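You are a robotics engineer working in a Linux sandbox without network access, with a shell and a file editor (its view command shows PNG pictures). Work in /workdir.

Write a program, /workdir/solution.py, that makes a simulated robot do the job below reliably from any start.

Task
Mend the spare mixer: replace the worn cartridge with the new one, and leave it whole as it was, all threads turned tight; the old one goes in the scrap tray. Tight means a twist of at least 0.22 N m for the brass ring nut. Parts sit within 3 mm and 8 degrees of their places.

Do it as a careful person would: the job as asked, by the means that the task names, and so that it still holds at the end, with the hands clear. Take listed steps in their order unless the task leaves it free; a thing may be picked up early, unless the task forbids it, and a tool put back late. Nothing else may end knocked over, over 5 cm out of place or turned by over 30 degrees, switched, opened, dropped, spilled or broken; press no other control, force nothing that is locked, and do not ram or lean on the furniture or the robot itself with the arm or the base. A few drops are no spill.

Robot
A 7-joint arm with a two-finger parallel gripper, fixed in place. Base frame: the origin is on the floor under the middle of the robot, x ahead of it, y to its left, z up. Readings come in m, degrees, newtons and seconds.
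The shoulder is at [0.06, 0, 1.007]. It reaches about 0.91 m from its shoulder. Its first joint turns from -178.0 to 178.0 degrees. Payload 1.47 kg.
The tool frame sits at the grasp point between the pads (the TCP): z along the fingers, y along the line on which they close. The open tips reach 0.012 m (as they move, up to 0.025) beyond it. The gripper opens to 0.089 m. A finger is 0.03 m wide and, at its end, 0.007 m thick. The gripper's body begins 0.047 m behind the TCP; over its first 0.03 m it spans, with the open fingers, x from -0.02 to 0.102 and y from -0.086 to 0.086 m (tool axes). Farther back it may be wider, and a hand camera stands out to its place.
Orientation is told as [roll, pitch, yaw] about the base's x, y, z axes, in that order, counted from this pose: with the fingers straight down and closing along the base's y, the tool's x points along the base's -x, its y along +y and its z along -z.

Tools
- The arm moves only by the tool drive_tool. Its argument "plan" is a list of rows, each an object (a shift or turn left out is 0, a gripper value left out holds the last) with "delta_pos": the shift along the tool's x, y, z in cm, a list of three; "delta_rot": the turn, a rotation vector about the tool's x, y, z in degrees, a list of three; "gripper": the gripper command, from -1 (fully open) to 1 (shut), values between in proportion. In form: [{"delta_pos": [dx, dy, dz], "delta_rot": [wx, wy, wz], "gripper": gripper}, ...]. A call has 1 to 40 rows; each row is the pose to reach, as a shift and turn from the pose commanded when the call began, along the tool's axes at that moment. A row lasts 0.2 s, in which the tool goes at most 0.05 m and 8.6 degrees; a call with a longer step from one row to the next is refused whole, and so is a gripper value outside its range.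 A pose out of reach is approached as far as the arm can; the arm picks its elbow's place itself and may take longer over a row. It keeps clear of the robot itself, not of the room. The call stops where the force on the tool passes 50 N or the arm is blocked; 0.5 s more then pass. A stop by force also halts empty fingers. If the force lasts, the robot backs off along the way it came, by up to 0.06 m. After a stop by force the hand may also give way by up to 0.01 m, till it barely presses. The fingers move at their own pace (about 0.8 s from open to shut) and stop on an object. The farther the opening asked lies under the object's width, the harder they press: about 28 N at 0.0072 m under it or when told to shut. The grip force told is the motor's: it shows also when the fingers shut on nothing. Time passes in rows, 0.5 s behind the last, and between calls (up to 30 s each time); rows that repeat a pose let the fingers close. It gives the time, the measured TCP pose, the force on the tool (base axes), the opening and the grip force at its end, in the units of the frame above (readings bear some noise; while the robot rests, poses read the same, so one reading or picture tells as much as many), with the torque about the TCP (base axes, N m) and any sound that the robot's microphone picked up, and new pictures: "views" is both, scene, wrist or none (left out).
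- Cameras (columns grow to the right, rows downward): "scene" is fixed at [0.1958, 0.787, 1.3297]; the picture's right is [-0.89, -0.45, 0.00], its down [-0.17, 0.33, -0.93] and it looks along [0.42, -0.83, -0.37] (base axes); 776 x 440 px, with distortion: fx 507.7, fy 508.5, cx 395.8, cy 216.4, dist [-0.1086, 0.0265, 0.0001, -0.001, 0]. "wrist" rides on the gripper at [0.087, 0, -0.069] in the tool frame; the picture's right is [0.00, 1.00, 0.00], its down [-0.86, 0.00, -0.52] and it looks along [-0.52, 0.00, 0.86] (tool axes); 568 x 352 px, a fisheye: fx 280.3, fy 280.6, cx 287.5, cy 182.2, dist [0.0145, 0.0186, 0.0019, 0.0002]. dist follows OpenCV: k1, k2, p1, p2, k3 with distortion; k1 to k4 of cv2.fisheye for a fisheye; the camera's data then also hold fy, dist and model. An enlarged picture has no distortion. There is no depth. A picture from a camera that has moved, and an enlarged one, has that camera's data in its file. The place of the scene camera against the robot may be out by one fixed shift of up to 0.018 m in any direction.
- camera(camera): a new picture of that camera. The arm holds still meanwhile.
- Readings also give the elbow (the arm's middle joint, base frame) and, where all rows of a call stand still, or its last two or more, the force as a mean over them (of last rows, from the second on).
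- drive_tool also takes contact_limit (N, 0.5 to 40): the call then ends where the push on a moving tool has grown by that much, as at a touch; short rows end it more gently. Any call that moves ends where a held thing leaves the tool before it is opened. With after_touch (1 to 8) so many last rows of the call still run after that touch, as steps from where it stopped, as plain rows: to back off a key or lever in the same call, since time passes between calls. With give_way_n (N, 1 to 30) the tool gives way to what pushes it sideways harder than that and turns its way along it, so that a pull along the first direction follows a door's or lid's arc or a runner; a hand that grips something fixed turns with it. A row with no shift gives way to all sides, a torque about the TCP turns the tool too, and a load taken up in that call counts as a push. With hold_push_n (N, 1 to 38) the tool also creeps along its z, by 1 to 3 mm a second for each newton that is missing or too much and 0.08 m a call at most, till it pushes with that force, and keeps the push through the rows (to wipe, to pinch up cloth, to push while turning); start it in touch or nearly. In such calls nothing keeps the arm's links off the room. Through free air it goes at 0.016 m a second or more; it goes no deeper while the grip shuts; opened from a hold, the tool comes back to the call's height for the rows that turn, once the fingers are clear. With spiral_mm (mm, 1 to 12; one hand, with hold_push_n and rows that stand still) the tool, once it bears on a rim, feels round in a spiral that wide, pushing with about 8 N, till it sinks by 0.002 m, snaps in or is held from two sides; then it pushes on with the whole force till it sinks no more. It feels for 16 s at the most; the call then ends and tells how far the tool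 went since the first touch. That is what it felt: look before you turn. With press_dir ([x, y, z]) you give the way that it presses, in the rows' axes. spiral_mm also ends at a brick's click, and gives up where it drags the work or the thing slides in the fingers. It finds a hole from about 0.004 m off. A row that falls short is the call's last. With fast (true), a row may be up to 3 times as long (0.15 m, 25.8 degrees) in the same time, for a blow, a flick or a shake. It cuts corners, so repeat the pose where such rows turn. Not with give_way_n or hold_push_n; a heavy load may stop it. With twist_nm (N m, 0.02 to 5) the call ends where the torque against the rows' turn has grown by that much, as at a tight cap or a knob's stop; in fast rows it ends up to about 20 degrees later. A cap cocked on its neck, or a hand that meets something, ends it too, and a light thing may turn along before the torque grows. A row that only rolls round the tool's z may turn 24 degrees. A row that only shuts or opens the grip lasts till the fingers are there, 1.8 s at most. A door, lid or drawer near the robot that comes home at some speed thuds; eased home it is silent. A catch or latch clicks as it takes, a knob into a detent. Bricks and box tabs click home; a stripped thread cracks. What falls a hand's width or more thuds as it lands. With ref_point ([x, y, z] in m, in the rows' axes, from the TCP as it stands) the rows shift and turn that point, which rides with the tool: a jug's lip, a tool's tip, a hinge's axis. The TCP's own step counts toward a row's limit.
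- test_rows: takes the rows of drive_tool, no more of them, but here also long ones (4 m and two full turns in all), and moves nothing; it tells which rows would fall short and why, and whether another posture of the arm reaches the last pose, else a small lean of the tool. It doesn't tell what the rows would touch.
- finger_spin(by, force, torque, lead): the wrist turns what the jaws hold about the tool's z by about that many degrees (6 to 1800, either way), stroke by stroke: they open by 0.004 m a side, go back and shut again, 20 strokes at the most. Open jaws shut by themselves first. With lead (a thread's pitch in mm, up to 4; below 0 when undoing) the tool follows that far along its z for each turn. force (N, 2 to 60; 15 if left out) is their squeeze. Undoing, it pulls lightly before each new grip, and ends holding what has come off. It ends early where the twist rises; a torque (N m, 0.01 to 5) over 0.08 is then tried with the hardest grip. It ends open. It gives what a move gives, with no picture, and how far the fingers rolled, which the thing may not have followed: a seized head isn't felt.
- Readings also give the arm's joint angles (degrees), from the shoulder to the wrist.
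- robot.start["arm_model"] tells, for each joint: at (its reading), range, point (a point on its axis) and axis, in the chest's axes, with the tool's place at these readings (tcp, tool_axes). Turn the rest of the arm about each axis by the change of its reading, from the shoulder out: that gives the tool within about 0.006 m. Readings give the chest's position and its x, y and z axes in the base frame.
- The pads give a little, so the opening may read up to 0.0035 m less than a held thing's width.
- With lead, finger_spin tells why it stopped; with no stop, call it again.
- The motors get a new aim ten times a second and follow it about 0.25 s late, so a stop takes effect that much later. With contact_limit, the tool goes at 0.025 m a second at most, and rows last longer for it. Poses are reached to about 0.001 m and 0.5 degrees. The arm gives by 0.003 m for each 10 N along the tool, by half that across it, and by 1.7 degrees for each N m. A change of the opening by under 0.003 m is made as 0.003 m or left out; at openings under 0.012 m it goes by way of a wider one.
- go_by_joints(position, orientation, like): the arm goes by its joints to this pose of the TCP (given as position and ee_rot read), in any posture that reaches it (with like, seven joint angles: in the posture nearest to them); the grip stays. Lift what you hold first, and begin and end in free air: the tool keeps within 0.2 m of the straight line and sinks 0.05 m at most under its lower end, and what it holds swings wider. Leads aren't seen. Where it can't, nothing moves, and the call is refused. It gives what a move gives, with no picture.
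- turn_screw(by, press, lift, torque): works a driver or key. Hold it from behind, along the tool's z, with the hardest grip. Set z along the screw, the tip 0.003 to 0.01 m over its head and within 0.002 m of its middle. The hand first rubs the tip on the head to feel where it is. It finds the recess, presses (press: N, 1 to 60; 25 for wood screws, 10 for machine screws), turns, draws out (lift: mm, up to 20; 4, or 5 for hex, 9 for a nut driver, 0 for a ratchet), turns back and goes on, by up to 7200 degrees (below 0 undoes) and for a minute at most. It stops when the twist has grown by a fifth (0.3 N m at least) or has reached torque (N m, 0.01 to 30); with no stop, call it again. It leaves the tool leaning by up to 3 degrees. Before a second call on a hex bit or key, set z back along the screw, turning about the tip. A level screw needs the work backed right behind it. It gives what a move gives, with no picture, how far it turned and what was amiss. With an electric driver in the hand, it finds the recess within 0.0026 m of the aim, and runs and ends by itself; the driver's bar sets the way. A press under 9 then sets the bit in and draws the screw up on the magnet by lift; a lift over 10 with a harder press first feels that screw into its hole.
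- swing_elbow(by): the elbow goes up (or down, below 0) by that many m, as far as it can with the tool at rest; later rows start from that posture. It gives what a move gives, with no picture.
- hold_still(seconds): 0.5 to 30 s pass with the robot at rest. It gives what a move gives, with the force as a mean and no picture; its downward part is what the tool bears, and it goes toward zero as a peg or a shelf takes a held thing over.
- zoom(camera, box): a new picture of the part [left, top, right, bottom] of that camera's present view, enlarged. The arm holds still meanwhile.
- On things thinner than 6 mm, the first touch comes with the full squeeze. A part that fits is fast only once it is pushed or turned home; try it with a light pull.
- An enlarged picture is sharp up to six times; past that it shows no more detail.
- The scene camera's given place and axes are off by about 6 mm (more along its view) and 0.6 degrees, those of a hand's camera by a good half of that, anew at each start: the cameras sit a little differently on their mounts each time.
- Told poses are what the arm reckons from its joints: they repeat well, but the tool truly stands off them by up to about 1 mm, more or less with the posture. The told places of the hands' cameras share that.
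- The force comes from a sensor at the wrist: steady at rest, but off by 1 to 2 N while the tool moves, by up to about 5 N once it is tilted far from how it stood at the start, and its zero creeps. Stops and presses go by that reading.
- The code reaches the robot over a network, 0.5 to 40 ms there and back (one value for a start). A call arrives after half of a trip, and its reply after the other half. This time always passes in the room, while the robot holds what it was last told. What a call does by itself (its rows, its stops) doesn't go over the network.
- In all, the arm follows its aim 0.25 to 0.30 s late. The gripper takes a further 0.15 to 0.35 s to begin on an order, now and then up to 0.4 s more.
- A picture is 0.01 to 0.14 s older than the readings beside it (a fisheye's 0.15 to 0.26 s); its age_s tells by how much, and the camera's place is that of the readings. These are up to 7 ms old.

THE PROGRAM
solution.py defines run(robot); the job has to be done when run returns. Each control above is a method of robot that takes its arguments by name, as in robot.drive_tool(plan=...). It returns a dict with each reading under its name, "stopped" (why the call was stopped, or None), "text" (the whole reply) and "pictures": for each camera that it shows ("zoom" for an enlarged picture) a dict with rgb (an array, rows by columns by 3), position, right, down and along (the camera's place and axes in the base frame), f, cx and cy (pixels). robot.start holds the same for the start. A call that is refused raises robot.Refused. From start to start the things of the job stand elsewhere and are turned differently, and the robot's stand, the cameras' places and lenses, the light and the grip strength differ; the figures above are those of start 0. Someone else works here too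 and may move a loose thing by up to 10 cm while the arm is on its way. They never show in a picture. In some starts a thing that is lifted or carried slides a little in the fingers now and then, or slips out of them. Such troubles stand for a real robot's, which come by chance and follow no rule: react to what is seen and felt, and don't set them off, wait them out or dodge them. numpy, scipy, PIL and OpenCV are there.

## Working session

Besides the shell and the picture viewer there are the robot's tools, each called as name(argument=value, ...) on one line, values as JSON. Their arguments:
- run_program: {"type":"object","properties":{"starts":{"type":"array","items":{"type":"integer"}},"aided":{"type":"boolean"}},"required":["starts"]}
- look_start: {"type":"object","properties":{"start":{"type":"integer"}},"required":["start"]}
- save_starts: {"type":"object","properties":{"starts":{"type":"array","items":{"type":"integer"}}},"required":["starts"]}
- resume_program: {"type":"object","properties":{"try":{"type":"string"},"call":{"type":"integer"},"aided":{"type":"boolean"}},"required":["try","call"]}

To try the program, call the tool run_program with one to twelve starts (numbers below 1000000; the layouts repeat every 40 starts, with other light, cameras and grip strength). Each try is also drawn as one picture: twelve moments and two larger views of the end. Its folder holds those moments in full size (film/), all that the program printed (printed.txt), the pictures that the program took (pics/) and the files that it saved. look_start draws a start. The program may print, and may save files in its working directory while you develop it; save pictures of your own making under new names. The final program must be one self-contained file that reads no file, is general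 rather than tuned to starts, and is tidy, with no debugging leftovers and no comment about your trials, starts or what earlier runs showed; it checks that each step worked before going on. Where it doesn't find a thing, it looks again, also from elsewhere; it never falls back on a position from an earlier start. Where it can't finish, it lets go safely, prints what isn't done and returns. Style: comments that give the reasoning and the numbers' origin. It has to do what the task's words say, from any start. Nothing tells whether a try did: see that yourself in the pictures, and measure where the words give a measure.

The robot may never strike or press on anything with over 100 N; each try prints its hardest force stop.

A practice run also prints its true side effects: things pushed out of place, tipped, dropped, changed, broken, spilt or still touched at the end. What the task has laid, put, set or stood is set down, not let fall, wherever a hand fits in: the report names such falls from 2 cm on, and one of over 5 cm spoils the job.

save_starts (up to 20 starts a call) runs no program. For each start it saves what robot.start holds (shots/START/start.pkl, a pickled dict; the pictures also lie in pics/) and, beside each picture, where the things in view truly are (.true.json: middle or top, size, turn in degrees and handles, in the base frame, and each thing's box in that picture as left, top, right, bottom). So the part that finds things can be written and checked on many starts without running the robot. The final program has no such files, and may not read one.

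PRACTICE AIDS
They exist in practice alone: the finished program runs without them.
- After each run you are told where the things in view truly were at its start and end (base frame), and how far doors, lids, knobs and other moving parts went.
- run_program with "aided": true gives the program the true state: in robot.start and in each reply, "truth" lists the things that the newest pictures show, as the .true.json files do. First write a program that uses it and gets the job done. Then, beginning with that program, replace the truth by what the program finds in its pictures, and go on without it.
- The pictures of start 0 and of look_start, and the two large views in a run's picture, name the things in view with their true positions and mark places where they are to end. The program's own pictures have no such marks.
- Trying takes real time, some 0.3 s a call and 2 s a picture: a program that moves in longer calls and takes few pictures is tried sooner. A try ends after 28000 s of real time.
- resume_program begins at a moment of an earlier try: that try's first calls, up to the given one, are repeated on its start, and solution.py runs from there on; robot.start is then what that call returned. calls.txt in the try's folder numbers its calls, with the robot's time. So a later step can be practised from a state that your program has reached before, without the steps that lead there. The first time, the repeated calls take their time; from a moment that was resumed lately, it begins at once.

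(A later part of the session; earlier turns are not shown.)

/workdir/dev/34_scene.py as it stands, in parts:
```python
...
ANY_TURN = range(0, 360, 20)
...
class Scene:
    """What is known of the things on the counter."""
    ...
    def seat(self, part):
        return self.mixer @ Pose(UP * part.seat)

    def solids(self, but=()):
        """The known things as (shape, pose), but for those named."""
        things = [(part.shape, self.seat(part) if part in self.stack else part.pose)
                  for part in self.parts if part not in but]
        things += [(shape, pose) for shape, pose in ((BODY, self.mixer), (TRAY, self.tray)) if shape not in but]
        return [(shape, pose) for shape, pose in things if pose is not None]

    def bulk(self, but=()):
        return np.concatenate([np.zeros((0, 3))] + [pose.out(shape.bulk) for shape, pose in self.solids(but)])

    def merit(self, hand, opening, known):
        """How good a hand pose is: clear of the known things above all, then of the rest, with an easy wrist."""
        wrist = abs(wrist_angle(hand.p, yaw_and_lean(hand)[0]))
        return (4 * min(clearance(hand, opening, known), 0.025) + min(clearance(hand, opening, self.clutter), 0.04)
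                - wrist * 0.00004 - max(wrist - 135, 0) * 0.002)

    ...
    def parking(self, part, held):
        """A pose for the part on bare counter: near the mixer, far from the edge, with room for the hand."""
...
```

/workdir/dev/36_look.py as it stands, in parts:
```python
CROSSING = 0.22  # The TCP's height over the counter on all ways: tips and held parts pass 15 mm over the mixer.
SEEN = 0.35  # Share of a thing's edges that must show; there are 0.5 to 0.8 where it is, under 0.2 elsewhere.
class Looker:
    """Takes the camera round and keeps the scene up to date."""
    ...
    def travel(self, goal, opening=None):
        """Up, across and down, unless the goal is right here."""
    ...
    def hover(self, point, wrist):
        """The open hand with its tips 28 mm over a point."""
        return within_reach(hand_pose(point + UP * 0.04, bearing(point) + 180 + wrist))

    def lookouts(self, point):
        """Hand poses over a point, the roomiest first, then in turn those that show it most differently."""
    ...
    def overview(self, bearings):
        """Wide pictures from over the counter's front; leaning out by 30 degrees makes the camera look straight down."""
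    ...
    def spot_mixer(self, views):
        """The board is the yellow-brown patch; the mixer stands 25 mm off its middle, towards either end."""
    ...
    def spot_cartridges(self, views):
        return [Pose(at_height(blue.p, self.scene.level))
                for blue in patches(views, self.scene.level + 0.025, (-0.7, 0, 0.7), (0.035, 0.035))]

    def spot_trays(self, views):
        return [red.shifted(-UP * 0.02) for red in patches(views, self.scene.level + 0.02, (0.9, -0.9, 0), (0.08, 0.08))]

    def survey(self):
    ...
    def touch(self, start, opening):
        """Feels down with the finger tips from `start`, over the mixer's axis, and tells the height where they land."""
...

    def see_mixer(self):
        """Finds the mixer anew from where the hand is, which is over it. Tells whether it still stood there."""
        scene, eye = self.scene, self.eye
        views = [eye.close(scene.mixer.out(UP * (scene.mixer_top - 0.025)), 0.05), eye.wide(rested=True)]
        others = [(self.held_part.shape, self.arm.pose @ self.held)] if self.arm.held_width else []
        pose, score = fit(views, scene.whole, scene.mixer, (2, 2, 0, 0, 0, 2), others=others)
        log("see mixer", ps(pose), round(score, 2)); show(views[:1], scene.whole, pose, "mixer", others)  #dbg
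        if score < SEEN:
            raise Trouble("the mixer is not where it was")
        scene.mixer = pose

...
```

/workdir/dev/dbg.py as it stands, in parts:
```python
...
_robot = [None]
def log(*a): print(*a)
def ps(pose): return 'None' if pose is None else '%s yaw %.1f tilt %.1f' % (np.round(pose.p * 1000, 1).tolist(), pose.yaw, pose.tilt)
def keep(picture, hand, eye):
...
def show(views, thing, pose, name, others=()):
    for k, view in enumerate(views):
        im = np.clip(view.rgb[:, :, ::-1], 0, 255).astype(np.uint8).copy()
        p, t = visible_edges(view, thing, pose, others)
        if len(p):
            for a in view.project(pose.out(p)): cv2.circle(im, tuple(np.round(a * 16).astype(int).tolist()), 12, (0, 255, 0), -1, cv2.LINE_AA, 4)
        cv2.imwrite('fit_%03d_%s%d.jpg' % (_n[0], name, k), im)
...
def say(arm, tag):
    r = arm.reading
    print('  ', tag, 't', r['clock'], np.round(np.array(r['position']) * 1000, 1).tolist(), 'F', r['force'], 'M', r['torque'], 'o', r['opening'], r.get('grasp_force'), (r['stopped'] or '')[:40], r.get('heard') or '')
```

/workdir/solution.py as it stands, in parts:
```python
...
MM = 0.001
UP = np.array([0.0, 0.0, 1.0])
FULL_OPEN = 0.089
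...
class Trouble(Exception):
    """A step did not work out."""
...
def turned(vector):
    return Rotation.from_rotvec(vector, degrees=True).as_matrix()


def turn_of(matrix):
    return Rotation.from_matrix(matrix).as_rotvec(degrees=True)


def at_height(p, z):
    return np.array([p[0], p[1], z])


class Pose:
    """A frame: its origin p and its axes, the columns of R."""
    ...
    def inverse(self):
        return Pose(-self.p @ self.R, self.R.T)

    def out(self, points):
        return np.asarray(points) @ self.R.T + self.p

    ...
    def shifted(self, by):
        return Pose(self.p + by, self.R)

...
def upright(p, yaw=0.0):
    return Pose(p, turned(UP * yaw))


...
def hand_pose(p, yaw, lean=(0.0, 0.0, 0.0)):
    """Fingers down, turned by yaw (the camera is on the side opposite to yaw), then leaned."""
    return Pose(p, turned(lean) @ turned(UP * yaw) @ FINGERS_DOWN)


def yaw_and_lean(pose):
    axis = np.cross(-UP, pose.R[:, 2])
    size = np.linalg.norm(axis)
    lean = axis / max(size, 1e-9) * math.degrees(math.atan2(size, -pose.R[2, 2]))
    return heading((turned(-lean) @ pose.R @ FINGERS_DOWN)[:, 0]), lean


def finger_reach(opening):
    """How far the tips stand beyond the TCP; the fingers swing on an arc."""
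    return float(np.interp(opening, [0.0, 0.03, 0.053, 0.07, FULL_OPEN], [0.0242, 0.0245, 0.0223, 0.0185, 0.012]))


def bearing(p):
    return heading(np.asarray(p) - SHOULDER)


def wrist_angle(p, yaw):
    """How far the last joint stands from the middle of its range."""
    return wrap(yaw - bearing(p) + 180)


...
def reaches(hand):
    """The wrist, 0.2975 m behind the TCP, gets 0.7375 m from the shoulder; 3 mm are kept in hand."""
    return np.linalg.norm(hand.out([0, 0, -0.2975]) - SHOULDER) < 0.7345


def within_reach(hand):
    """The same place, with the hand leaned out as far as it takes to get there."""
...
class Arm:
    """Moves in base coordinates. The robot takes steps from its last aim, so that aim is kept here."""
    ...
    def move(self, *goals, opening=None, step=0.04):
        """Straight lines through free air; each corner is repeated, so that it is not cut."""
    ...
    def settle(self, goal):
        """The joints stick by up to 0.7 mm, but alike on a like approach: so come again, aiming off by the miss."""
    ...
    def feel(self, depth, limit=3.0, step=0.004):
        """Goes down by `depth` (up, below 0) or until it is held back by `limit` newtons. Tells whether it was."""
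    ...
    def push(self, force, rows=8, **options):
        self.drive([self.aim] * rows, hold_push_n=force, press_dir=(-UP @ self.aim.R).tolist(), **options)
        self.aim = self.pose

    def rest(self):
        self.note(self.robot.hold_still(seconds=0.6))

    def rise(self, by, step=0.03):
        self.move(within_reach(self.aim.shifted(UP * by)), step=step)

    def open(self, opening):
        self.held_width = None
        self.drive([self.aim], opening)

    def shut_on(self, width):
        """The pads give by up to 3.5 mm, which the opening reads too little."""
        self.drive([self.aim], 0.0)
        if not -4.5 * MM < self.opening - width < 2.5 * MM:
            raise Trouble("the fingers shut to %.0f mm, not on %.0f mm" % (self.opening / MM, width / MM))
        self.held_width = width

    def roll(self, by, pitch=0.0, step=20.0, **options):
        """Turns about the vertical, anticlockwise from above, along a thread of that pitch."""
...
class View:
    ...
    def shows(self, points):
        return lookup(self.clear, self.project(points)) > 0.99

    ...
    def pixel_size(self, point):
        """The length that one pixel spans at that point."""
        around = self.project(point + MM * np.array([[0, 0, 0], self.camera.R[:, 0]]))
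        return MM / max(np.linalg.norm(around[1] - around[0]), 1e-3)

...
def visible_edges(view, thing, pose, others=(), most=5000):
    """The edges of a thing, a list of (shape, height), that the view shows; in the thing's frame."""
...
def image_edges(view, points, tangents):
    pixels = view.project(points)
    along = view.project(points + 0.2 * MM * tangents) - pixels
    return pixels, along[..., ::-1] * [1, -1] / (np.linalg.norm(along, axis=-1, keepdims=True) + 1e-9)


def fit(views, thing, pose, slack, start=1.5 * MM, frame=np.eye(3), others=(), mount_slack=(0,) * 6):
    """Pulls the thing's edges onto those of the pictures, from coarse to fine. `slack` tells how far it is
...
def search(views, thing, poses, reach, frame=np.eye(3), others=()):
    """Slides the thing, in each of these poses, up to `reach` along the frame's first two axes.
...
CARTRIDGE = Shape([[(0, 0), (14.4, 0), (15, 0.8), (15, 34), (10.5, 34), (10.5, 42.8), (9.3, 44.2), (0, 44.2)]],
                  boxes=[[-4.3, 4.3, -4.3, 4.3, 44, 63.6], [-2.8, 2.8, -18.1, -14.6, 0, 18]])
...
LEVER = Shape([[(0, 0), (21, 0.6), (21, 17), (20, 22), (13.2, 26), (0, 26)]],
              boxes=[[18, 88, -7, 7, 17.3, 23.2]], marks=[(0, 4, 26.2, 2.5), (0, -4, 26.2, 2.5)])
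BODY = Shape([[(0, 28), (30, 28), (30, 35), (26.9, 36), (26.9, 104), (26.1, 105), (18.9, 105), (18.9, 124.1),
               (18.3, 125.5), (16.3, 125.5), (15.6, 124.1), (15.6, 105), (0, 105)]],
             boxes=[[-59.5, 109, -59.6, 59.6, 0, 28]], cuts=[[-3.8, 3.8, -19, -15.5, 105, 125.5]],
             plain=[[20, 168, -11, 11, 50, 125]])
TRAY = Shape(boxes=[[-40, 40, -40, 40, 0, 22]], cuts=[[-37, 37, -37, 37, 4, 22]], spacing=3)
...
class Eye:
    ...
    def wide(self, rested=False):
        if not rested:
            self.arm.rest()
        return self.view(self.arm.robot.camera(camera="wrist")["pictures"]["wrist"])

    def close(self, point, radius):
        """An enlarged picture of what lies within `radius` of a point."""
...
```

```bash
cd /workdir && python - <<'E'
s=open('dev/36_look.py').read()
i=s.index('    def see_mixer(self):')
s=s[:i]+'''    def see_mixer(self, others=()):
        """Fits the mixer anew from where the hand is. Tells whether it still stands there."""
        scene, eye = self.scene, self.eye
        views = [eye.close(scene.mixer.out(UP * (scene.mixer_top - 0.025)), 0.05), eye.wide(rested=True)]
        pose, score = fit(views, scene.whole, scene.mixer, (2, 2, 0, 0, 0, 2), others=others)
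        log("see mixer", ps(pose), round(score, 2)); show(views[:1], scene.whole, pose, "mixer", others)  #dbg
        if score > SEEN:
            scene.mixer = pose
        return score > SEEN

    def find_mixer(self):
        """For a mixer that has been moved: looks from higher up, then from two sides."""
        scene = self.scene
        views = self.overview([bearing(scene.mixer.p) + by for by in (-18, 0, 18)])
        pose = self.spot_mixer(views)
        if pose:
            views = []
            for wrist in (-60, 60):
                self.travel(self.hover(pose.out(UP * 0.18), wrist))
                views.append(self.eye.wide())
            poses = [pose @ upright(np.zeros(3), by) for by in range(-9, 10, 3)]
            pose, score = fit(views, scene.whole, search(views, scene.whole, poses, 0.025)[0][1], (4, 4, 0, 0, 0, 3), 3 * MM)
            log("find mixer", ps(pose), round(score, 2))  #dbg
            if score > SEEN:
                scene.mixer = pose
                return
        raise Trouble("the mixer is not to be seen")

    def go_over_mixer(self, hand_at, opening=None, others=lambda: ()):
        """Brings the hand to `hand_at()`, a pose over the mixer as it then stands."""
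        self.travel(within_reach(hand_at()), opening)
        if not self.see_mixer(others()):
            self.find_mixer()
            self.travel(within_reach(hand_at()), opening)
            if not self.see_mixer(others()):
                raise Trouble("the mixer does not look as it should")

    def see_part(self, part, views, near):
        """Fits a standing part to the views, within 20 mm of a pose. Returns its pose, or None."""
        others = self.scene.solids([part])
        turns = (0,) if part.round else range(-12, 13, 6) if part.shape is LEVER else range(0, 90, 10)
        found = search(views, part.thing, [near @ upright(np.zeros(3), by) for by in turns], 0.02, others=others)
        if not found:
            return None
        pose, score = fit(views, part.thing, found[0][1], (3, 3, 0, 0, 0, 0 if part.round else 5), others=others)
        log("see", part.name, ps(pose), round(found[0][0], 2), round(score, 2)); show(views[-1:], part.thing, pose, "part", others)  #dbg
        return pose if score > SEEN else None

    def rib_side(self, views, pose):
        """The stem is square; only the rib tells which way a cartridge faces. Returns its pose, if that shows."""
        options = []
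        for by in (0, 90, 180, 270):
            option, support = fit(views, [(CARTRIDGE, 0)], pose @ upright(np.zeros(3), by), (0, 0, 0, 0, 0, 4))[0], []
            for view in views:
                points, tangents = visible_edges(view, [(CARTRIDGE, 0)], option)
                rib = points[:, 1] < -15.5 * MM
                if rib.any():
                    pixels, normals = image_edges(view, option.out(points[rib]), tangents[rib] @ option.R.T)
                    support += list(np.clip(view.support(pixels, normals, 0.3 * MM / view.pixel_size(pose.p)), -1, 1))
            options.append((sum(support) / (len(support) + 20), option))
        options.sort(key=lambda option: -option[0])
        log("  rib", [round(float(o[0]), 2) for o in options], ps(options[0][1]))  #dbg
        return options[0][1] if options[0][0] > max(0.35, options[1][0] + 0.2) else None

    def inspect(self, part, near):
        """Looks whether the part stands near that pose, from as many sides as it takes."""
        views = []
        for hand in self.lookouts(near.out(UP * part.top)):
            self.travel(hand, FULL_OPEN)
            views.append(self.eye.close(near.out(UP * part.top / 2), 0.05))
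            pose = self.see_part(part, views, near)
            if pose is None and len(views) > 1:
                return None
            if pose and part.shape is CARTRIDGE:
                pose = self.rib_side(views, pose)
            if pose:
                return pose
        return None

    def find_part(self, part):
        scene = self.scene
        pose = part.pose and self.inspect(part, part.pose)
        if not pose and part is scene.new:
            for near in self.spot_cartridges(self.overview([bearing(part.pose.p) + by for by in (-15, 15)])):
                pose = pose or self.inspect(part, near)
        if not pose:
            raise Trouble("the %s is not to be seen" % part.name)
        part.pose = pose

    def see_tray(self, near, others=()):
        """Looks for the tray near a pose. Returns its pose, or None."""
        self.travel(self.lookouts(near.out(UP * 0.09))[0])
        views, thing = [self.eye.close(near.p, 0.08)], [(TRAY, 0.0)]
        found = search(views, thing, [near @ upright(np.zeros(3), by) for by in range(0, 90, 6)], 0.025, others=others and others())
        if not found:
            return None
        pose, score = fit(views, thing, found[0][1], (5, 5, 0, 0, 0, 5), others=others and others())
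        log("see tray", ps(pose), round(found[0][0], 2), round(score, 2)); show(views, thing, pose, "tray")  #dbg
        return pose if found[0][0] > 0.45 else None

    def find_tray(self, others=()):
        scene = self.scene
        pose = self.see_tray(scene.tray, others)
        if not pose:
            for near in self.spot_trays(self.overview([bearing(scene.tray.p) + by for by in (-15, 15)])):
                pose = pose or self.see_tray(near, others)
        if not pose:
            raise Trouble("the scrap tray is not to be seen")
        scene.tray = pose

    def see_held(self, part, held):
        """The part's pose in the hand. It may have slid and turned between the pads, but not across them."""
        view = self.eye.close((self.arm.pose @ held).out(UP * part.top / 2), 0.045)
        hand, pose = view.hand, view.hand @ held
        pivot = hand.out([0, 0, 0.01])
        poses = [Pose(pivot, turned(hand.R[:, 1] * by)) @ pose.shifted(-pivot) for by in range(-20, 21, 4)]
        found = search([view], part.thing, poses, 0.014, frame=hand.R[:, [0, 2, 1]])
        if found:
            pose, score = fit([view], part.thing, found[0][1], (4, 0.5, 4, 0, 5, 0), frame=hand.R)
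            log("see held", part.name, np.round(((hand.inverse() @ pose).p - held.p) / MM, 1), np.round(turn_of((hand.inverse() @ pose).R @ held.R.T), 1), round(found[0][0], 2), round(score, 2)); show([view], part.thing, pose, "held")  #dbg
            if score > SEEN:
                return hand.inverse() @ pose
        raise Trouble("the %s does not show in the fingers" % part.name)
'''
open('dev/36_look.py','w').write(s)
s=open('dev/dbg.py').read()
s=s.replace("def log(*a): print(*a)","""def log(*a):
    with open('log.txt', 'a') as f: print(*a, file=f)""").replace("    print('  ', tag","    log('  ', tag")
open('dev/dbg.py','w').write(s)
E
cat > dev/40_job.py <<'E'


PITCH = 1.5 * MM  # of the ring nut's thread
STROKE = 250  # degrees; the last joint stays 50 degrees off both its ends


class Job:
    def __init__(self, robot):
        self.arm, self.scene = Arm(robot), Scene()
        self.look = Looker(self.arm, self.scene)
        self.part = self.held = None

    def in_hand(self):
        """What the fingers hold, as something that hides other things."""
        return [(self.part.shape, self.arm.pose @ self.held)] if self.arm.held_width else []

    def choose_grip(self, part, pose, goal=None):
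        """The grip that suits the part at `pose`, and at `goal` where that fixes its turn."""
        known = self.scene.bulk([part, BODY] + self.scene.stack if part in self.scene.stack else [part])
        options = []
        for turn in part.turns:
            for pitch in (0, 8, -8, 16, -16, 24, -24):
                grip = part.grip(turn, pitch)
                hands = [pose @ grip] + ([goal @ grip] if goal else [])
                if all(reaches(hand.shifted(UP * 0.03)) for hand in hands):
                    merits = [self.scene.merit(hand, part.gap, known) for hand in hands[:1]]
                    merits += [self.scene.merit(hand, 0, known[:0]) for hand in hands[1:]]
                    options.append((sum(merits) - 0.002 * abs(pitch), grip))
                    break
        if not options:
            raise Trouble("the %s is out of reach" % part.name)
        return max(options, key=lambda option: option[0])[1]

    def close_on(self, part, pose, grip, exact):
        """Goes down round the part and shuts the fingers."""
        arm, hand = self.arm, pose @ grip
        above = part.top - part.tips + 0.01
        self.look.travel(within_reach(hand.shifted(UP * above)), part.gap)
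        arm.move(hand.shifted(UP * (above - 0.008)))
        if arm.feel(above - 0.012, limit=5, step=0.005):
            raise Trouble("the fingers met something on their way round the " + part.name)
        if exact:
            arm.settle(hand)
        else:
            arm.move(hand)
        arm.shut_on(part.width)
        say(arm, "grip " + part.name)  #dbg
        self.part, self.held = part, arm.pose.inverse() @ pose
        self.held.p[1] = 0  # the fingers centre it

    def grip_on_mixer(self, part):
        scene = self.scene
        grip = self.choose_grip(part, scene.seat(part))
        self.look.go_over_mixer(lambda: (scene.seat(part) @ grip).shifted(UP * (scene.mixer_top + 0.04 - part.seat - grip.p[2])), FULL_OPEN)
        self.close_on(part, scene.seat(part), grip, exact=True)

    def pull_off(self, part):
        """Draws the gripped part straight up, off the mixer."""
        arm, scene = self.arm, self.scene
        for _ in range(2):
            arm.rise(0.006, step=0.002)
            say(arm, "pull")  #dbg
        if arm.reading["force"][2] < -8:
            arm.rise(-0.012)
            raise Trouble("the %s does not come off" % part.name)
        arm.move(within_reach(Pose(at_height(arm.aim.p, scene.level + CROSSING), arm.aim.R)), step=0.02)
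        scene.stack.remove(part)

    def set_down(self, pose):
        """Lowers the held part until it stands, at about `pose`, and lets go."""
        arm, part = self.arm, self.part
        hand = within_reach(pose @ self.held.inverse())
        self.look.travel(within_reach(hand.shifted(UP * 0.03)))
        arm.move(hand.shifted(UP * 0.02))
        if not arm.feel(0.028):
            raise Trouble("nothing bears the " + part.name)
        say(arm, "set down %s, off by %.1f" % (part.name, (arm.pose.p - hand.p)[2] / MM))  #dbg
        arm.open(part.gap)
        part.pose = pose
        arm.rise(part.top - part.tips + 0.02)

    def park(self):
        self.set_down(self.scene.parking(self.part, self.held))

    def take_off(self, part):
        self.grip_on_mixer(part)
        self.pull_off(part)
        self.park()

    def fetch(self, part):
        """Picks a part up from the counter."""
        scene, look = self.scene, self.look
        look.find_part(part)
        grip = self.choose_grip(part, part.pose, None if part.round else scene.seat(part))
        self.close_on(part, part.pose, grip, exact=False)
        self.arm.rise(0.03)

    def hand_for_seat(self, part, height):
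        """The hand that holds the part upright, `height` over the counter on the mixer's axis."""
        pose = self.scene.mixer @ Pose(UP * height)
        if not part.round:
            return pose @ self.held.inverse()
        hands = [pose @ upright(np.zeros(3), turn) @ self.held.inverse() for turn in ANY_TURN]
        return max(hands, key=lambda h: reaches(h) - abs(wrist_angle(h.p, yaw_and_lean(h)[0])) / 360)

    def put_on(self, part, rests):
        """Lowers the held part onto the mixer, until its foot is no more than `rests` over its seat."""
        arm, scene, look = self.arm, self.scene, self.look
        entry = scene.mixer_top
        for _ in range(3):
            look.go_over_mixer(lambda: self.hand_for_seat(part, entry + 0.022), others=self.in_hand)
            self.held = look.see_held(part, self.held)
            arm.settle(self.hand_for_seat(part, entry + 0.004))
            arm.feel(entry + 0.008 - part.seat, step=0.003)
            say(arm, "lowered to %.1f" % (self.height() / MM))  #dbg
            if self.height() > part.seat + rests:
                arm.push(6, rows=10, spiral_mm=3)
                say(arm, "spiral to %.1f" % (self.height() / MM))  #dbg
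            if self.height() < part.seat + rests:
                arm.open(part.gap)
                scene.stack.append(part)
                part.pose = None
                return
            arm.rise(entry + 0.015 - self.height(), step=0.01)
        raise Trouble("the %s does not go into its place" % part.name)

    def height(self):
        return (self.arm.pose @ self.held).p[2] - self.scene.level

    def nut_hand(self, wrist, height):
        point = self.scene.mixer.out(UP * (height + self.scene.nut.grip(0).p[2]))
        return hand_pose(point, bearing(point) + 180 + wrist)

    def stroke(self, by, **options):
        """Grips the nut and turns it."""
        self.arm.shut_on(self.scene.nut.width)
        done, stopped = self.arm.roll(by, PITCH, **options)
        say(self.arm, "stroke %.0f" % done)  #dbg
        return done, stopped

    def unscrew(self):
        arm, scene, nut = self.arm, self.scene, self.scene.nut
        self.look.go_over_mixer(lambda: self.nut_hand(-STROKE / 2, scene.mixer_top + 0.01), FULL_OPEN)
        grip = scene.seat(nut).inverse() @ self.nut_hand(-STROKE / 2, nut.seat)
        self.close_on(nut, scene.seat(nut), grip, exact=True)
        for count in range(1, 10):
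            self.stroke(STROKE)
            # The thread is a good three turns long; from then on a light pull tells whether the nut is free.
            if count * STROKE > 1200:
                start = arm.aim
                if not arm.feel(-0.008, limit=6, step=0.002):
                    self.held = arm.pose.inverse() @ upright(arm.pose.out(self.held.p))
                    return
                arm.move(start)
            arm.open(nut.gap)
            arm.roll(-STROKE)
        raise Trouble("the ring nut does not come free")

    def tighten(self):
        arm, nut = self.arm, self.scene.nut
        height = nut.seat + 4.8 * MM
        arm.move(self.nut_hand(STROKE / 2, height))
        arm.settle(self.nut_hand(STROKE / 2, height))
        for _ in range(9):
            done, stopped = self.stroke(-STROKE, twist_nm=0.15, step=12)
            if stopped:
                break
            arm.open(nut.gap)
            arm.roll(STROKE)
        for _ in range(12):
            arm.roll(-3, step=1)
            say(arm, "twist")  #dbg
            if arm.reading["torque"][2] > 0.45:
                break
        arm.open(nut.gap)
        arm.rise(0.05)

    def press(self, part, opening):
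        """Presses the dome or the lever home from above, with the finger tips."""
        arm, scene = self.arm, self.scene
        arm.rise(part.top - part.tips + 0.012)
        top = scene.mixer.out(UP * (part.seat + part.top))
        before = self.look.touch(top + UP * 0.008, opening)
        for force in (26, 36):
            arm.push(force)
            say(arm, "press %.1f" % ((before - top[2]) / MM))  #dbg
            if "snap" in str(arm.reading.get("heard")):
                break
        arm.rise(0.006)
        arm.feel(0.012, step=0.002)
        log("pressed", round((arm.pose.p[2] - finger_reach(opening) - top[2]) / MM, 1))  #dbg
        arm.rise(0.012)

    def scrap(self):
        scene = self.scene
        self.grip_on_mixer(scene.worn)
        self.pull_off(scene.worn)
        self.look.find_tray(self.in_hand)
        known = scene.bulk([scene.worn, TRAY])
        poses = [upright(scene.tray.out(UP * 0.004), turn) for turn in ANY_TURN]
        self.set_down(max(poses, key=lambda pose: scene.merit(within_reach(pose @ self.held.inverse()), 0.03, known)))

    def all(self):
        scene = self.scene
        self.look.survey()
        self.take_off(scene.lever)
        self.take_off(scene.dome)
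        self.unscrew()
        self.pull_off(scene.nut)
        self.park()
        self.scrap()
        self.fetch(scene.new)
        self.put_on(scene.new, 3 * MM)
        self.arm.rise(0.03)
        self.fetch(scene.nut)
        self.put_on(scene.nut, 7.5 * MM)
        self.tighten()
        self.fetch(scene.dome)
        self.put_on(scene.dome, 4 * MM)
        self.press(scene.dome, 0.026)
        self.fetch(scene.lever)
        self.put_on(scene.lever, 4 * MM)
        self.press(scene.lever, 0.012)
        self.look.overview([bearing(scene.mixer.p)])


def run(robot):
    job = Job(robot)
    try:
        job.all()
        print("done")
    except Trouble as trouble:
        say(job.arm, "TROUBLE %s" % trouble)  #dbg
        print("not done:", trouble)
        job.arm.held_width = None
        job.arm.rest(); job.arm.rest(); job.arm.rest()  #dbg
        job.look.overview([bearing(job.arm.pose.p)])
E
cat > mk.sh <<'E'
#!/bin/bash
# mk.sh [EXPERIMENT] : library + job + debug + experiment -> solution.py
cd /workdir; cat dev/[1-4][0-9]_*.py dev/dbg.py "$@" > solution.py; python -m pyflakes solution.py 2>/dev/null | head; python -m py_compile solution.py
E
./mk.sh
```

```text
(no output)
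```

run_program(starts=[41,58])

```text
start 41: the program ran to its end; ended at 459 s after 281 calls; force stops 0; side effects: none; picture: runs/032_start41/film.png
truly, at the start (base frame, m): spare mixer middle [0.69, 0.007, 0.928], turned -77.0 degrees; new cartridge middle [0.555, 0.206, 0.897], turned -58.0 degrees; chrome dome middle [0.677, 0.06, 0.994], turned -77.0 degrees; mixer lever middle [0.685, 0.027, 1.032], turned -77.0 degrees; mixer scrap top [0.69, 0.3, 0.869], turned -90.0 degrees
truly, at the end (base frame, m): spare mixer middle [0.69, 0.007, 0.928], turned -77.0 degrees; chrome dome middle [0.677, 0.06, 0.994], turned -77.0 degrees; mixer lever middle [0.685, 0.027, 1.032], turned -77.0 degrees; worn cartridge middle [0.69, 0.299, 0.901], turned -60.0 degrees; mixer scrap top [0.69, 0.3, 0.869], turned -90.0 degrees; water bottle cap middle [0.88, -0.09, 1.075], turned -90.0 degrees
truly, parts that move: kettle switch turns from 0 (shut) to 14 (open) degrees: 0 at the start, 0 to 0 on the way, 0 at the end; kettle lid turns from 0 (shut) to 82 (open) degrees: -0 at the start, -0 to -0 on the way, -0 at the end; kitchen scale tare button slides from 0 (shut) to 2 (open) mm: -0 at the start, -0 to -0 on the way, -0 at the end
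done

start 58: the program ran to its end; ended at 491 s after 285 calls; force stops 0; side effects: none; picture: runs/032_start58/film.png
truly, at the start (base frame, m): spare mixer middle [0.657, -0.186, 0.928], turned -115.0 degrees; new cartridge middle [0.593, 0.109, 0.897], turned -33.0 degrees; chrome dome middle [0.68, -0.137, 0.994], turned -115.0 degrees; mixer lever middle [0.666, -0.167, 1.032], turned -115.0 degrees; mixer scrap top [0.701, 0.053, 0.869], turned 135.0 degrees; scrap tray middle [0.701, 0.053, 0.876], turned 135.0 degrees
truly, at the end (base frame, m): spare mixer middle [0.657, -0.186, 0.928], turned -115.0 degrees; new cartridge middle [0.678, -0.136, 1.002], turned -116.0 degrees; brass ring nut middle [0.68, -0.137, 0.993], turned -77.0 degrees; chrome dome middle [0.68, -0.137, 0.994], turned -115.0 degrees; mixer lever middle [0.666, -0.167, 1.032], turned -115.0 degrees; worn cartridge middle [0.702, 0.054, 0.901], turned 140.0 degrees; mixer scrap top [0.701, 0.053, 0.869], turned 135.0 degrees; scrap tray middle [0.701, 0.053, 0.876], turned 135.0 degrees
truly, parts that move: kettle switch turns from 0 (shut) to 14 (open) degrees: 0 at the start, 0 to 0 on the way, 0 at the end; kettle lid turns from 0 (shut) to 82 (open) degrees: -0 at the start, -0 to -0 on the way, -0 at the end; kitchen scale tare button slides from 0 (shut) to 2 (open) mm: -0 at the start, -0 to -0 on the way, -0 at the end
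done
```

```bash
cd /workdir && cut -c1-170 runs/032_start41/log.txt | grep -v "seems\|settle"; grep -c settle runs/032_start41/log.txt; grep settle runs/032_start58/log.txt | tr '\n' ' '; du -sh runs/032_start41; df -h . | tail -1
```

```text
spot mixer 0.38 [676.5, 64.1, 862.0] yaw -75.0 tilt 0.0
calibrated [677.2, 59.9, 862.8] yaw -76.9 tilt 0.0 0.61 [0.6, -3.5, -2.1] yaw 0.0 tilt 0.3
touched 3.1 [677.2, 59.9, 865.9] yaw -76.9 tilt 0.0 0.61 [ 4.05  0.64 -3.07] [ 0.05 -0.3   0.08]
survey [560.0, 199.0, 865.9] yaw 0.0 tilt 0.0 [689.0, 298.0, 865.9] yaw 0.0 tilt 0.0
see mixer [677.2, 60.0, 865.9] yaw -77.1 tilt 0.0 0.6
   grip lever t 74.0 [677.1, 60.2, 1047.3] F [0.2, 0.0, 0.0] M [0.01, -0.02, -0.01] o 0.0417 27.9  
   pull t 75.7 [677.4, 60.3, 1053.0] F [-0.2, 0.0, -1.0] M [0.02, -0.03, -0.01] o 0.0417 27.6  pop
   pull t 77.2 [677.2, 60.1, 1058.8] F [-0.1, 0.1, -1.0] M [0.0, -0.02, -0.02] o 0.0417 28.0  
   set down lever, off by 0.1 t 84.4 [635.8, -154.3, 893.4] F [-0.2, 0.0, 0.3] M [-0.01, -0.04, -0.01] o 0.0417 28.3 stopped in row 7: the force on the tool  
see mixer [677.3, 59.9, 865.9] yaw -77.0 tilt 0.0 0.65
   grip dome t 102.7 [677.1, 59.9, 998.2] F [0.0, 0.0, 0.1] M [0.01, -0.01, -0.01] o 0.0541 27.2  
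   pull t 104.2 [677.1, 60.0, 1003.5] F [0.0, 0.1, -0.3] M [-0.01, 0.0, -0.01] o 0.0541 27.7  pop
   pull t 105.8 [677.4, 59.8, 1009.6] F [0.0, 0.0, -0.5] M [0.01, 0.0, -0.01] o 0.0541 27.7  
   set down dome, off by -0.1 t 113.9 [665.0, -229.1, 893.1] F [-0.2, 0.4, 0.6] M [-0.05, 0.0, -0.01] o 0.0541 27.1 stopped in row 7: the force on the tool  
see mixer [677.3, 59.8, 865.9] yaw -76.6 tilt 0.0 0.73
   grip ring nut t 136.5 [677.5, 60.2, 1007.0] F [0.2, 0.4, 0.7] M [0.02, 0.38, -0.04] o 0.0452 27.4  
   stroke 250 t 140.4 [677.4, 59.5, 1008.5] F [-0.7, -0.4, 0.1] M [0.24, -0.44, 0.01] o 0.0452 27.5  
   stroke 250 t 149.9 [677.7, 59.4, 1009.5] F [0.6, -1.4, 1.0] M [0.21, -0.58, 0.02] o 0.0452 28.0  
   stroke 250 t 159.7 [677.6, 59.8, 1009.7] F [-1.3, -0.5, 0.2] M [-0.02, -0.2, 0.01] o 0.0456 27.7  
   stroke 250 t 169.1 [677.4, 59.8, 1011.0] F [-0.1, -0.3, 0.2] M [0.02, 0.0, -0.05] o 0.0456 27.4  
   stroke 250 t 178.6 [677.4, 59.9, 1011.5] F [0.3, -0.3, 0.3] M [-0.04, -0.02, -0.01] o 0.0461 28.0  
   pull t 181.5 [677.4, 60.0, 1025.5] F [0.0, 0.1, -0.5] M [-0.01, 0.0, -0.02] o 0.0461 27.8  
   pull t 183.0 [677.1, 59.8, 1032.0] F [0.0, 0.1, -0.5] M [-0.02, -0.01, -0.02] o 0.0461 27.7  
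   set down ring nut, off by -0.1 t 196.5 [575.5, -64.5, 893.9] F [-0.5, 0.5, 0.5] M [-0.04, -0.02, -0.02] o 0.0461 27.6 stopped in row 7: the force on the tool  
see mixer [677.2, 59.9, 865.9] yaw -77.0 tilt 0.0 0.68
   grip worn cartridge t 217.2 [677.1, 59.7, 1040.2] F [0.2, -0.1, 0.4] M [-0.03, 0.01, -0.03] o 0.0088 27.4  
   pull t 218.8 [677.4, 59.8, 1046.6] F [0.2, 0.0, -0.5] M [0.0, 0.02, -0.02] o 0.0088 28.0  
   pull t 220.3 [677.1, 59.7, 1052.4] F [0.2, 0.1, -0.5] M [-0.01, 0.02, -0.03] o 0.0088 27.7  
see tray [690.1, 300.1, 865.9] yaw 0.0 tilt 0.0 0.75 0.52
   set down worn cartridge, off by 0.1 t 229.6 [689.9, 299.7, 939.3] F [-0.2, 0.0, 0.5] M [-0.03, 0.02, -0.03] o 0.0088 27.6 stopped in row 7: the force on the tool  
see new cartridge [556.9, 207.3, 865.9] yaw 32.3 tilt 0.0 0.66 0.56
  rib [0.01, 0.0, -0.08, -0.11] [556.9, 207.3, 865.9] yaw 31.4 tilt 0.0
see new cartridge [556.6, 207.2, 865.9] yaw 30.7 tilt 0.0 0.68 0.53
  rib [0.64, 0.05, -0.07, -0.1] [556.6, 207.2, 865.9] yaw -58.4 tilt 0.0
   grip new cartridge t 254.8 [556.8, 207.5, 935.5] F [0.1, -0.2, 0.2] M [0.02, 0.0, -0.02] o 0.0092 27.7  
see mixer [677.2, 59.9, 865.9] yaw -76.9 tilt 0.0 0.7
see held new cartridge [ 0.1  0.2 -0.3] [-0.  0.  0.] 0.68 0.76
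   lowered to 105.2 t 271.7 [677.2, 60.6, 1040.4] F [0.1, 0.0, 0.0] M [0.0, 0.04, -0.03] o 0.0092 27.9 stopped in row 10: the force on the tool 
see ring nut [575.4, -64.5, 865.9] yaw 90.0 tilt 0.0 0.88 0.81
   grip ring nut t 289.3 [575.1, -64.8, 893.4] F [0.2, -0.1, 0.1] M [0.02, 0.02, -0.03] o 0.0452 27.6  
see mixer [677.1, 60.0, 865.9] yaw -76.9 tilt 0.0 0.68
see held ring nut [ 0.1 -0.1  0.3] [ 0.  -0.1  0. ] 0.85 0.82
   lowered to 117.4 t 306.9 [677.2, 59.8, 1011.1] F [0.4, 0.2, 0.2] M [0.04, 0.13, -0.02] o 0.0452 27.8 stopped in row 21: the force on the tool 
   stroke -250 t 322.6 [676.8, 59.6, 1010.7] F [0.3, -0.2, -0.2] M [-0.01, 0.04, -0.02] o 0.0456 28.3  
   stroke -250 t 333.7 [676.9, 59.7, 1010.2] F [-0.4, -0.5, -0.1] M [0.0, 0.0, -0.04] o 0.0456 27.5  
   stroke -250 t 344.7 [677.0, 59.7, 1008.9] F [2.1, -0.5, 0.0] M [0.08, -0.14, -0.05] o 0.0452 27.4  
   stroke -250 t 355.6 [677.1, 59.8, 1007.8] F [-0.3, -0.6, 1.0] M [0.15, 0.53, 0.0] o 0.0452 27.1  
   stroke -87 t 364.0 [677.5, 60.1, 1007.7] F [-0.1, -0.4, 1.0] M [0.07, 0.28, -0.13] o 0.0452 26.7 stopped in row 9: the torque grew by the 
   twist t 365.1 [677.5, 60.1, 1007.7] F [-2.0, -0.2, 0.6] M [-0.24, -0.32, 0.1] o 0.0452 26.4  
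   twist t 366.2 [677.5, 60.1, 1007.7] F [-0.5, -0.2, 0.0] M [-0.34, -0.43, 0.07] o 0.0452 26.4  
   twist t 367.4 [677.5, 60.1, 1007.7] F [-0.1, 0.1, -0.2] M [-0.42, -0.35, 0.14] o 0.0452 26.5  
   twist t 368.5 [677.5, 60.1, 1007.6] F [0.0, 0.1, -0.2] M [-0.43, -0.34, 0.24] o 0.0452 27.1  
   twist t 369.6 [677.5, 60.1, 1007.6] F [-1.3, -0.3, 0.6] M [0.18, 0.12, 0.52] o 0.0452 26.4  
see dome [665.1, -229.0, 865.9] yaw -120.0 tilt 0.0 0.76 0.71
   grip dome t 384.9 [665.3, -229.7, 892.4] F [0.4, 0.0, -0.1] M [-0.01, 0.06, -0.02] o 0.0541 27.4  
see mixer [677.3, 60.0, 865.9] yaw -77.0 tilt 0.0 0.66
see held dome [-0.2 -0.1  0.2] [ 0.  -0.2  0. ] 0.68 0.7
   lowered to 106.3 t 401.7 [678.1, 59.7, 998.9] F [0.1, -0.2, 0.0] M [0.03, 0.04, -0.02] o 0.0541 28.1 stopped in row 24: the force on the tool 
   press 1.1 t 414.1 [676.2, 59.9, 1042.0] F [-8.3, -0.9, 25.8] M [-0.07, 0.6, -0.03] o 0.0231 4.3  snap
pressed -0.0
see lever [635.8, -154.9, 865.9] yaw -119.5 tilt 0.0 0.7 0.71
   grip lever t 428.1 [636.2, -154.2, 892.6] F [-0.2, 0.0, 0.0] M [0.02, 0.02, -0.03] o 0.0417 27.8  
see mixer [677.4, 59.9, 865.9] yaw -77.0 tilt 0.0 0.55
see held lever [-0.2 -0.   0.1] [ 0.  -0.3 -0. ] 0.6 0.55
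   lowered to 155.1 t 442.7 [676.8, 60.6, 1047.8] F [0.2, -0.2, 0.0] M [0.08, 0.04, -0.02] o 0.0417 27.3 stopped in row 8: the force on the tool  
   press 1.2 t 452.6 [676.7, 59.1, 1069.9] F [-3.0, 0.0, 25.3] M [0.05, 0.25, -0.03] o 0.0128 1.3  snap
pressed 0.1
12
  settle [-0.  -0.3  0.5] [ 0.  -0.2  0.1]   settle [0.1 0.1 0. ] [ 0.1 -0.3  0.1]   settle [-0.2 -0.2 -0. ] [0. 0. 0.]   settle [ 0.1 -0.   0. ] [-0.1  0.1 -0.1]   settle [-0.3 -0.2  0.6] [-0.1  0.3  0.3]   settle [ 0.  -0.1  0. ] [0.2 0.1 0.1]   settle [-0.2 -0.  -0.2] [ 0.3 -0.1  0.3]   settle [-0.2 -0.4  0. ] [0.1 0.2 0.3]   settle [-0.1 -0.2  0.3] [ 0.1 -0.2  0.1]   settle [ 0.1 -0.1  0.5] [ 0.1 -0.3  0.2]   settle [0.3 0.3 0. ] [-0.1  0.1 -0.1]   settle [-0.2  0.1  0.5] [-0.2 -0.   0. ] 36M	runs/032_start41
/dev/vda        252G  2.0G   80G   3% /
```

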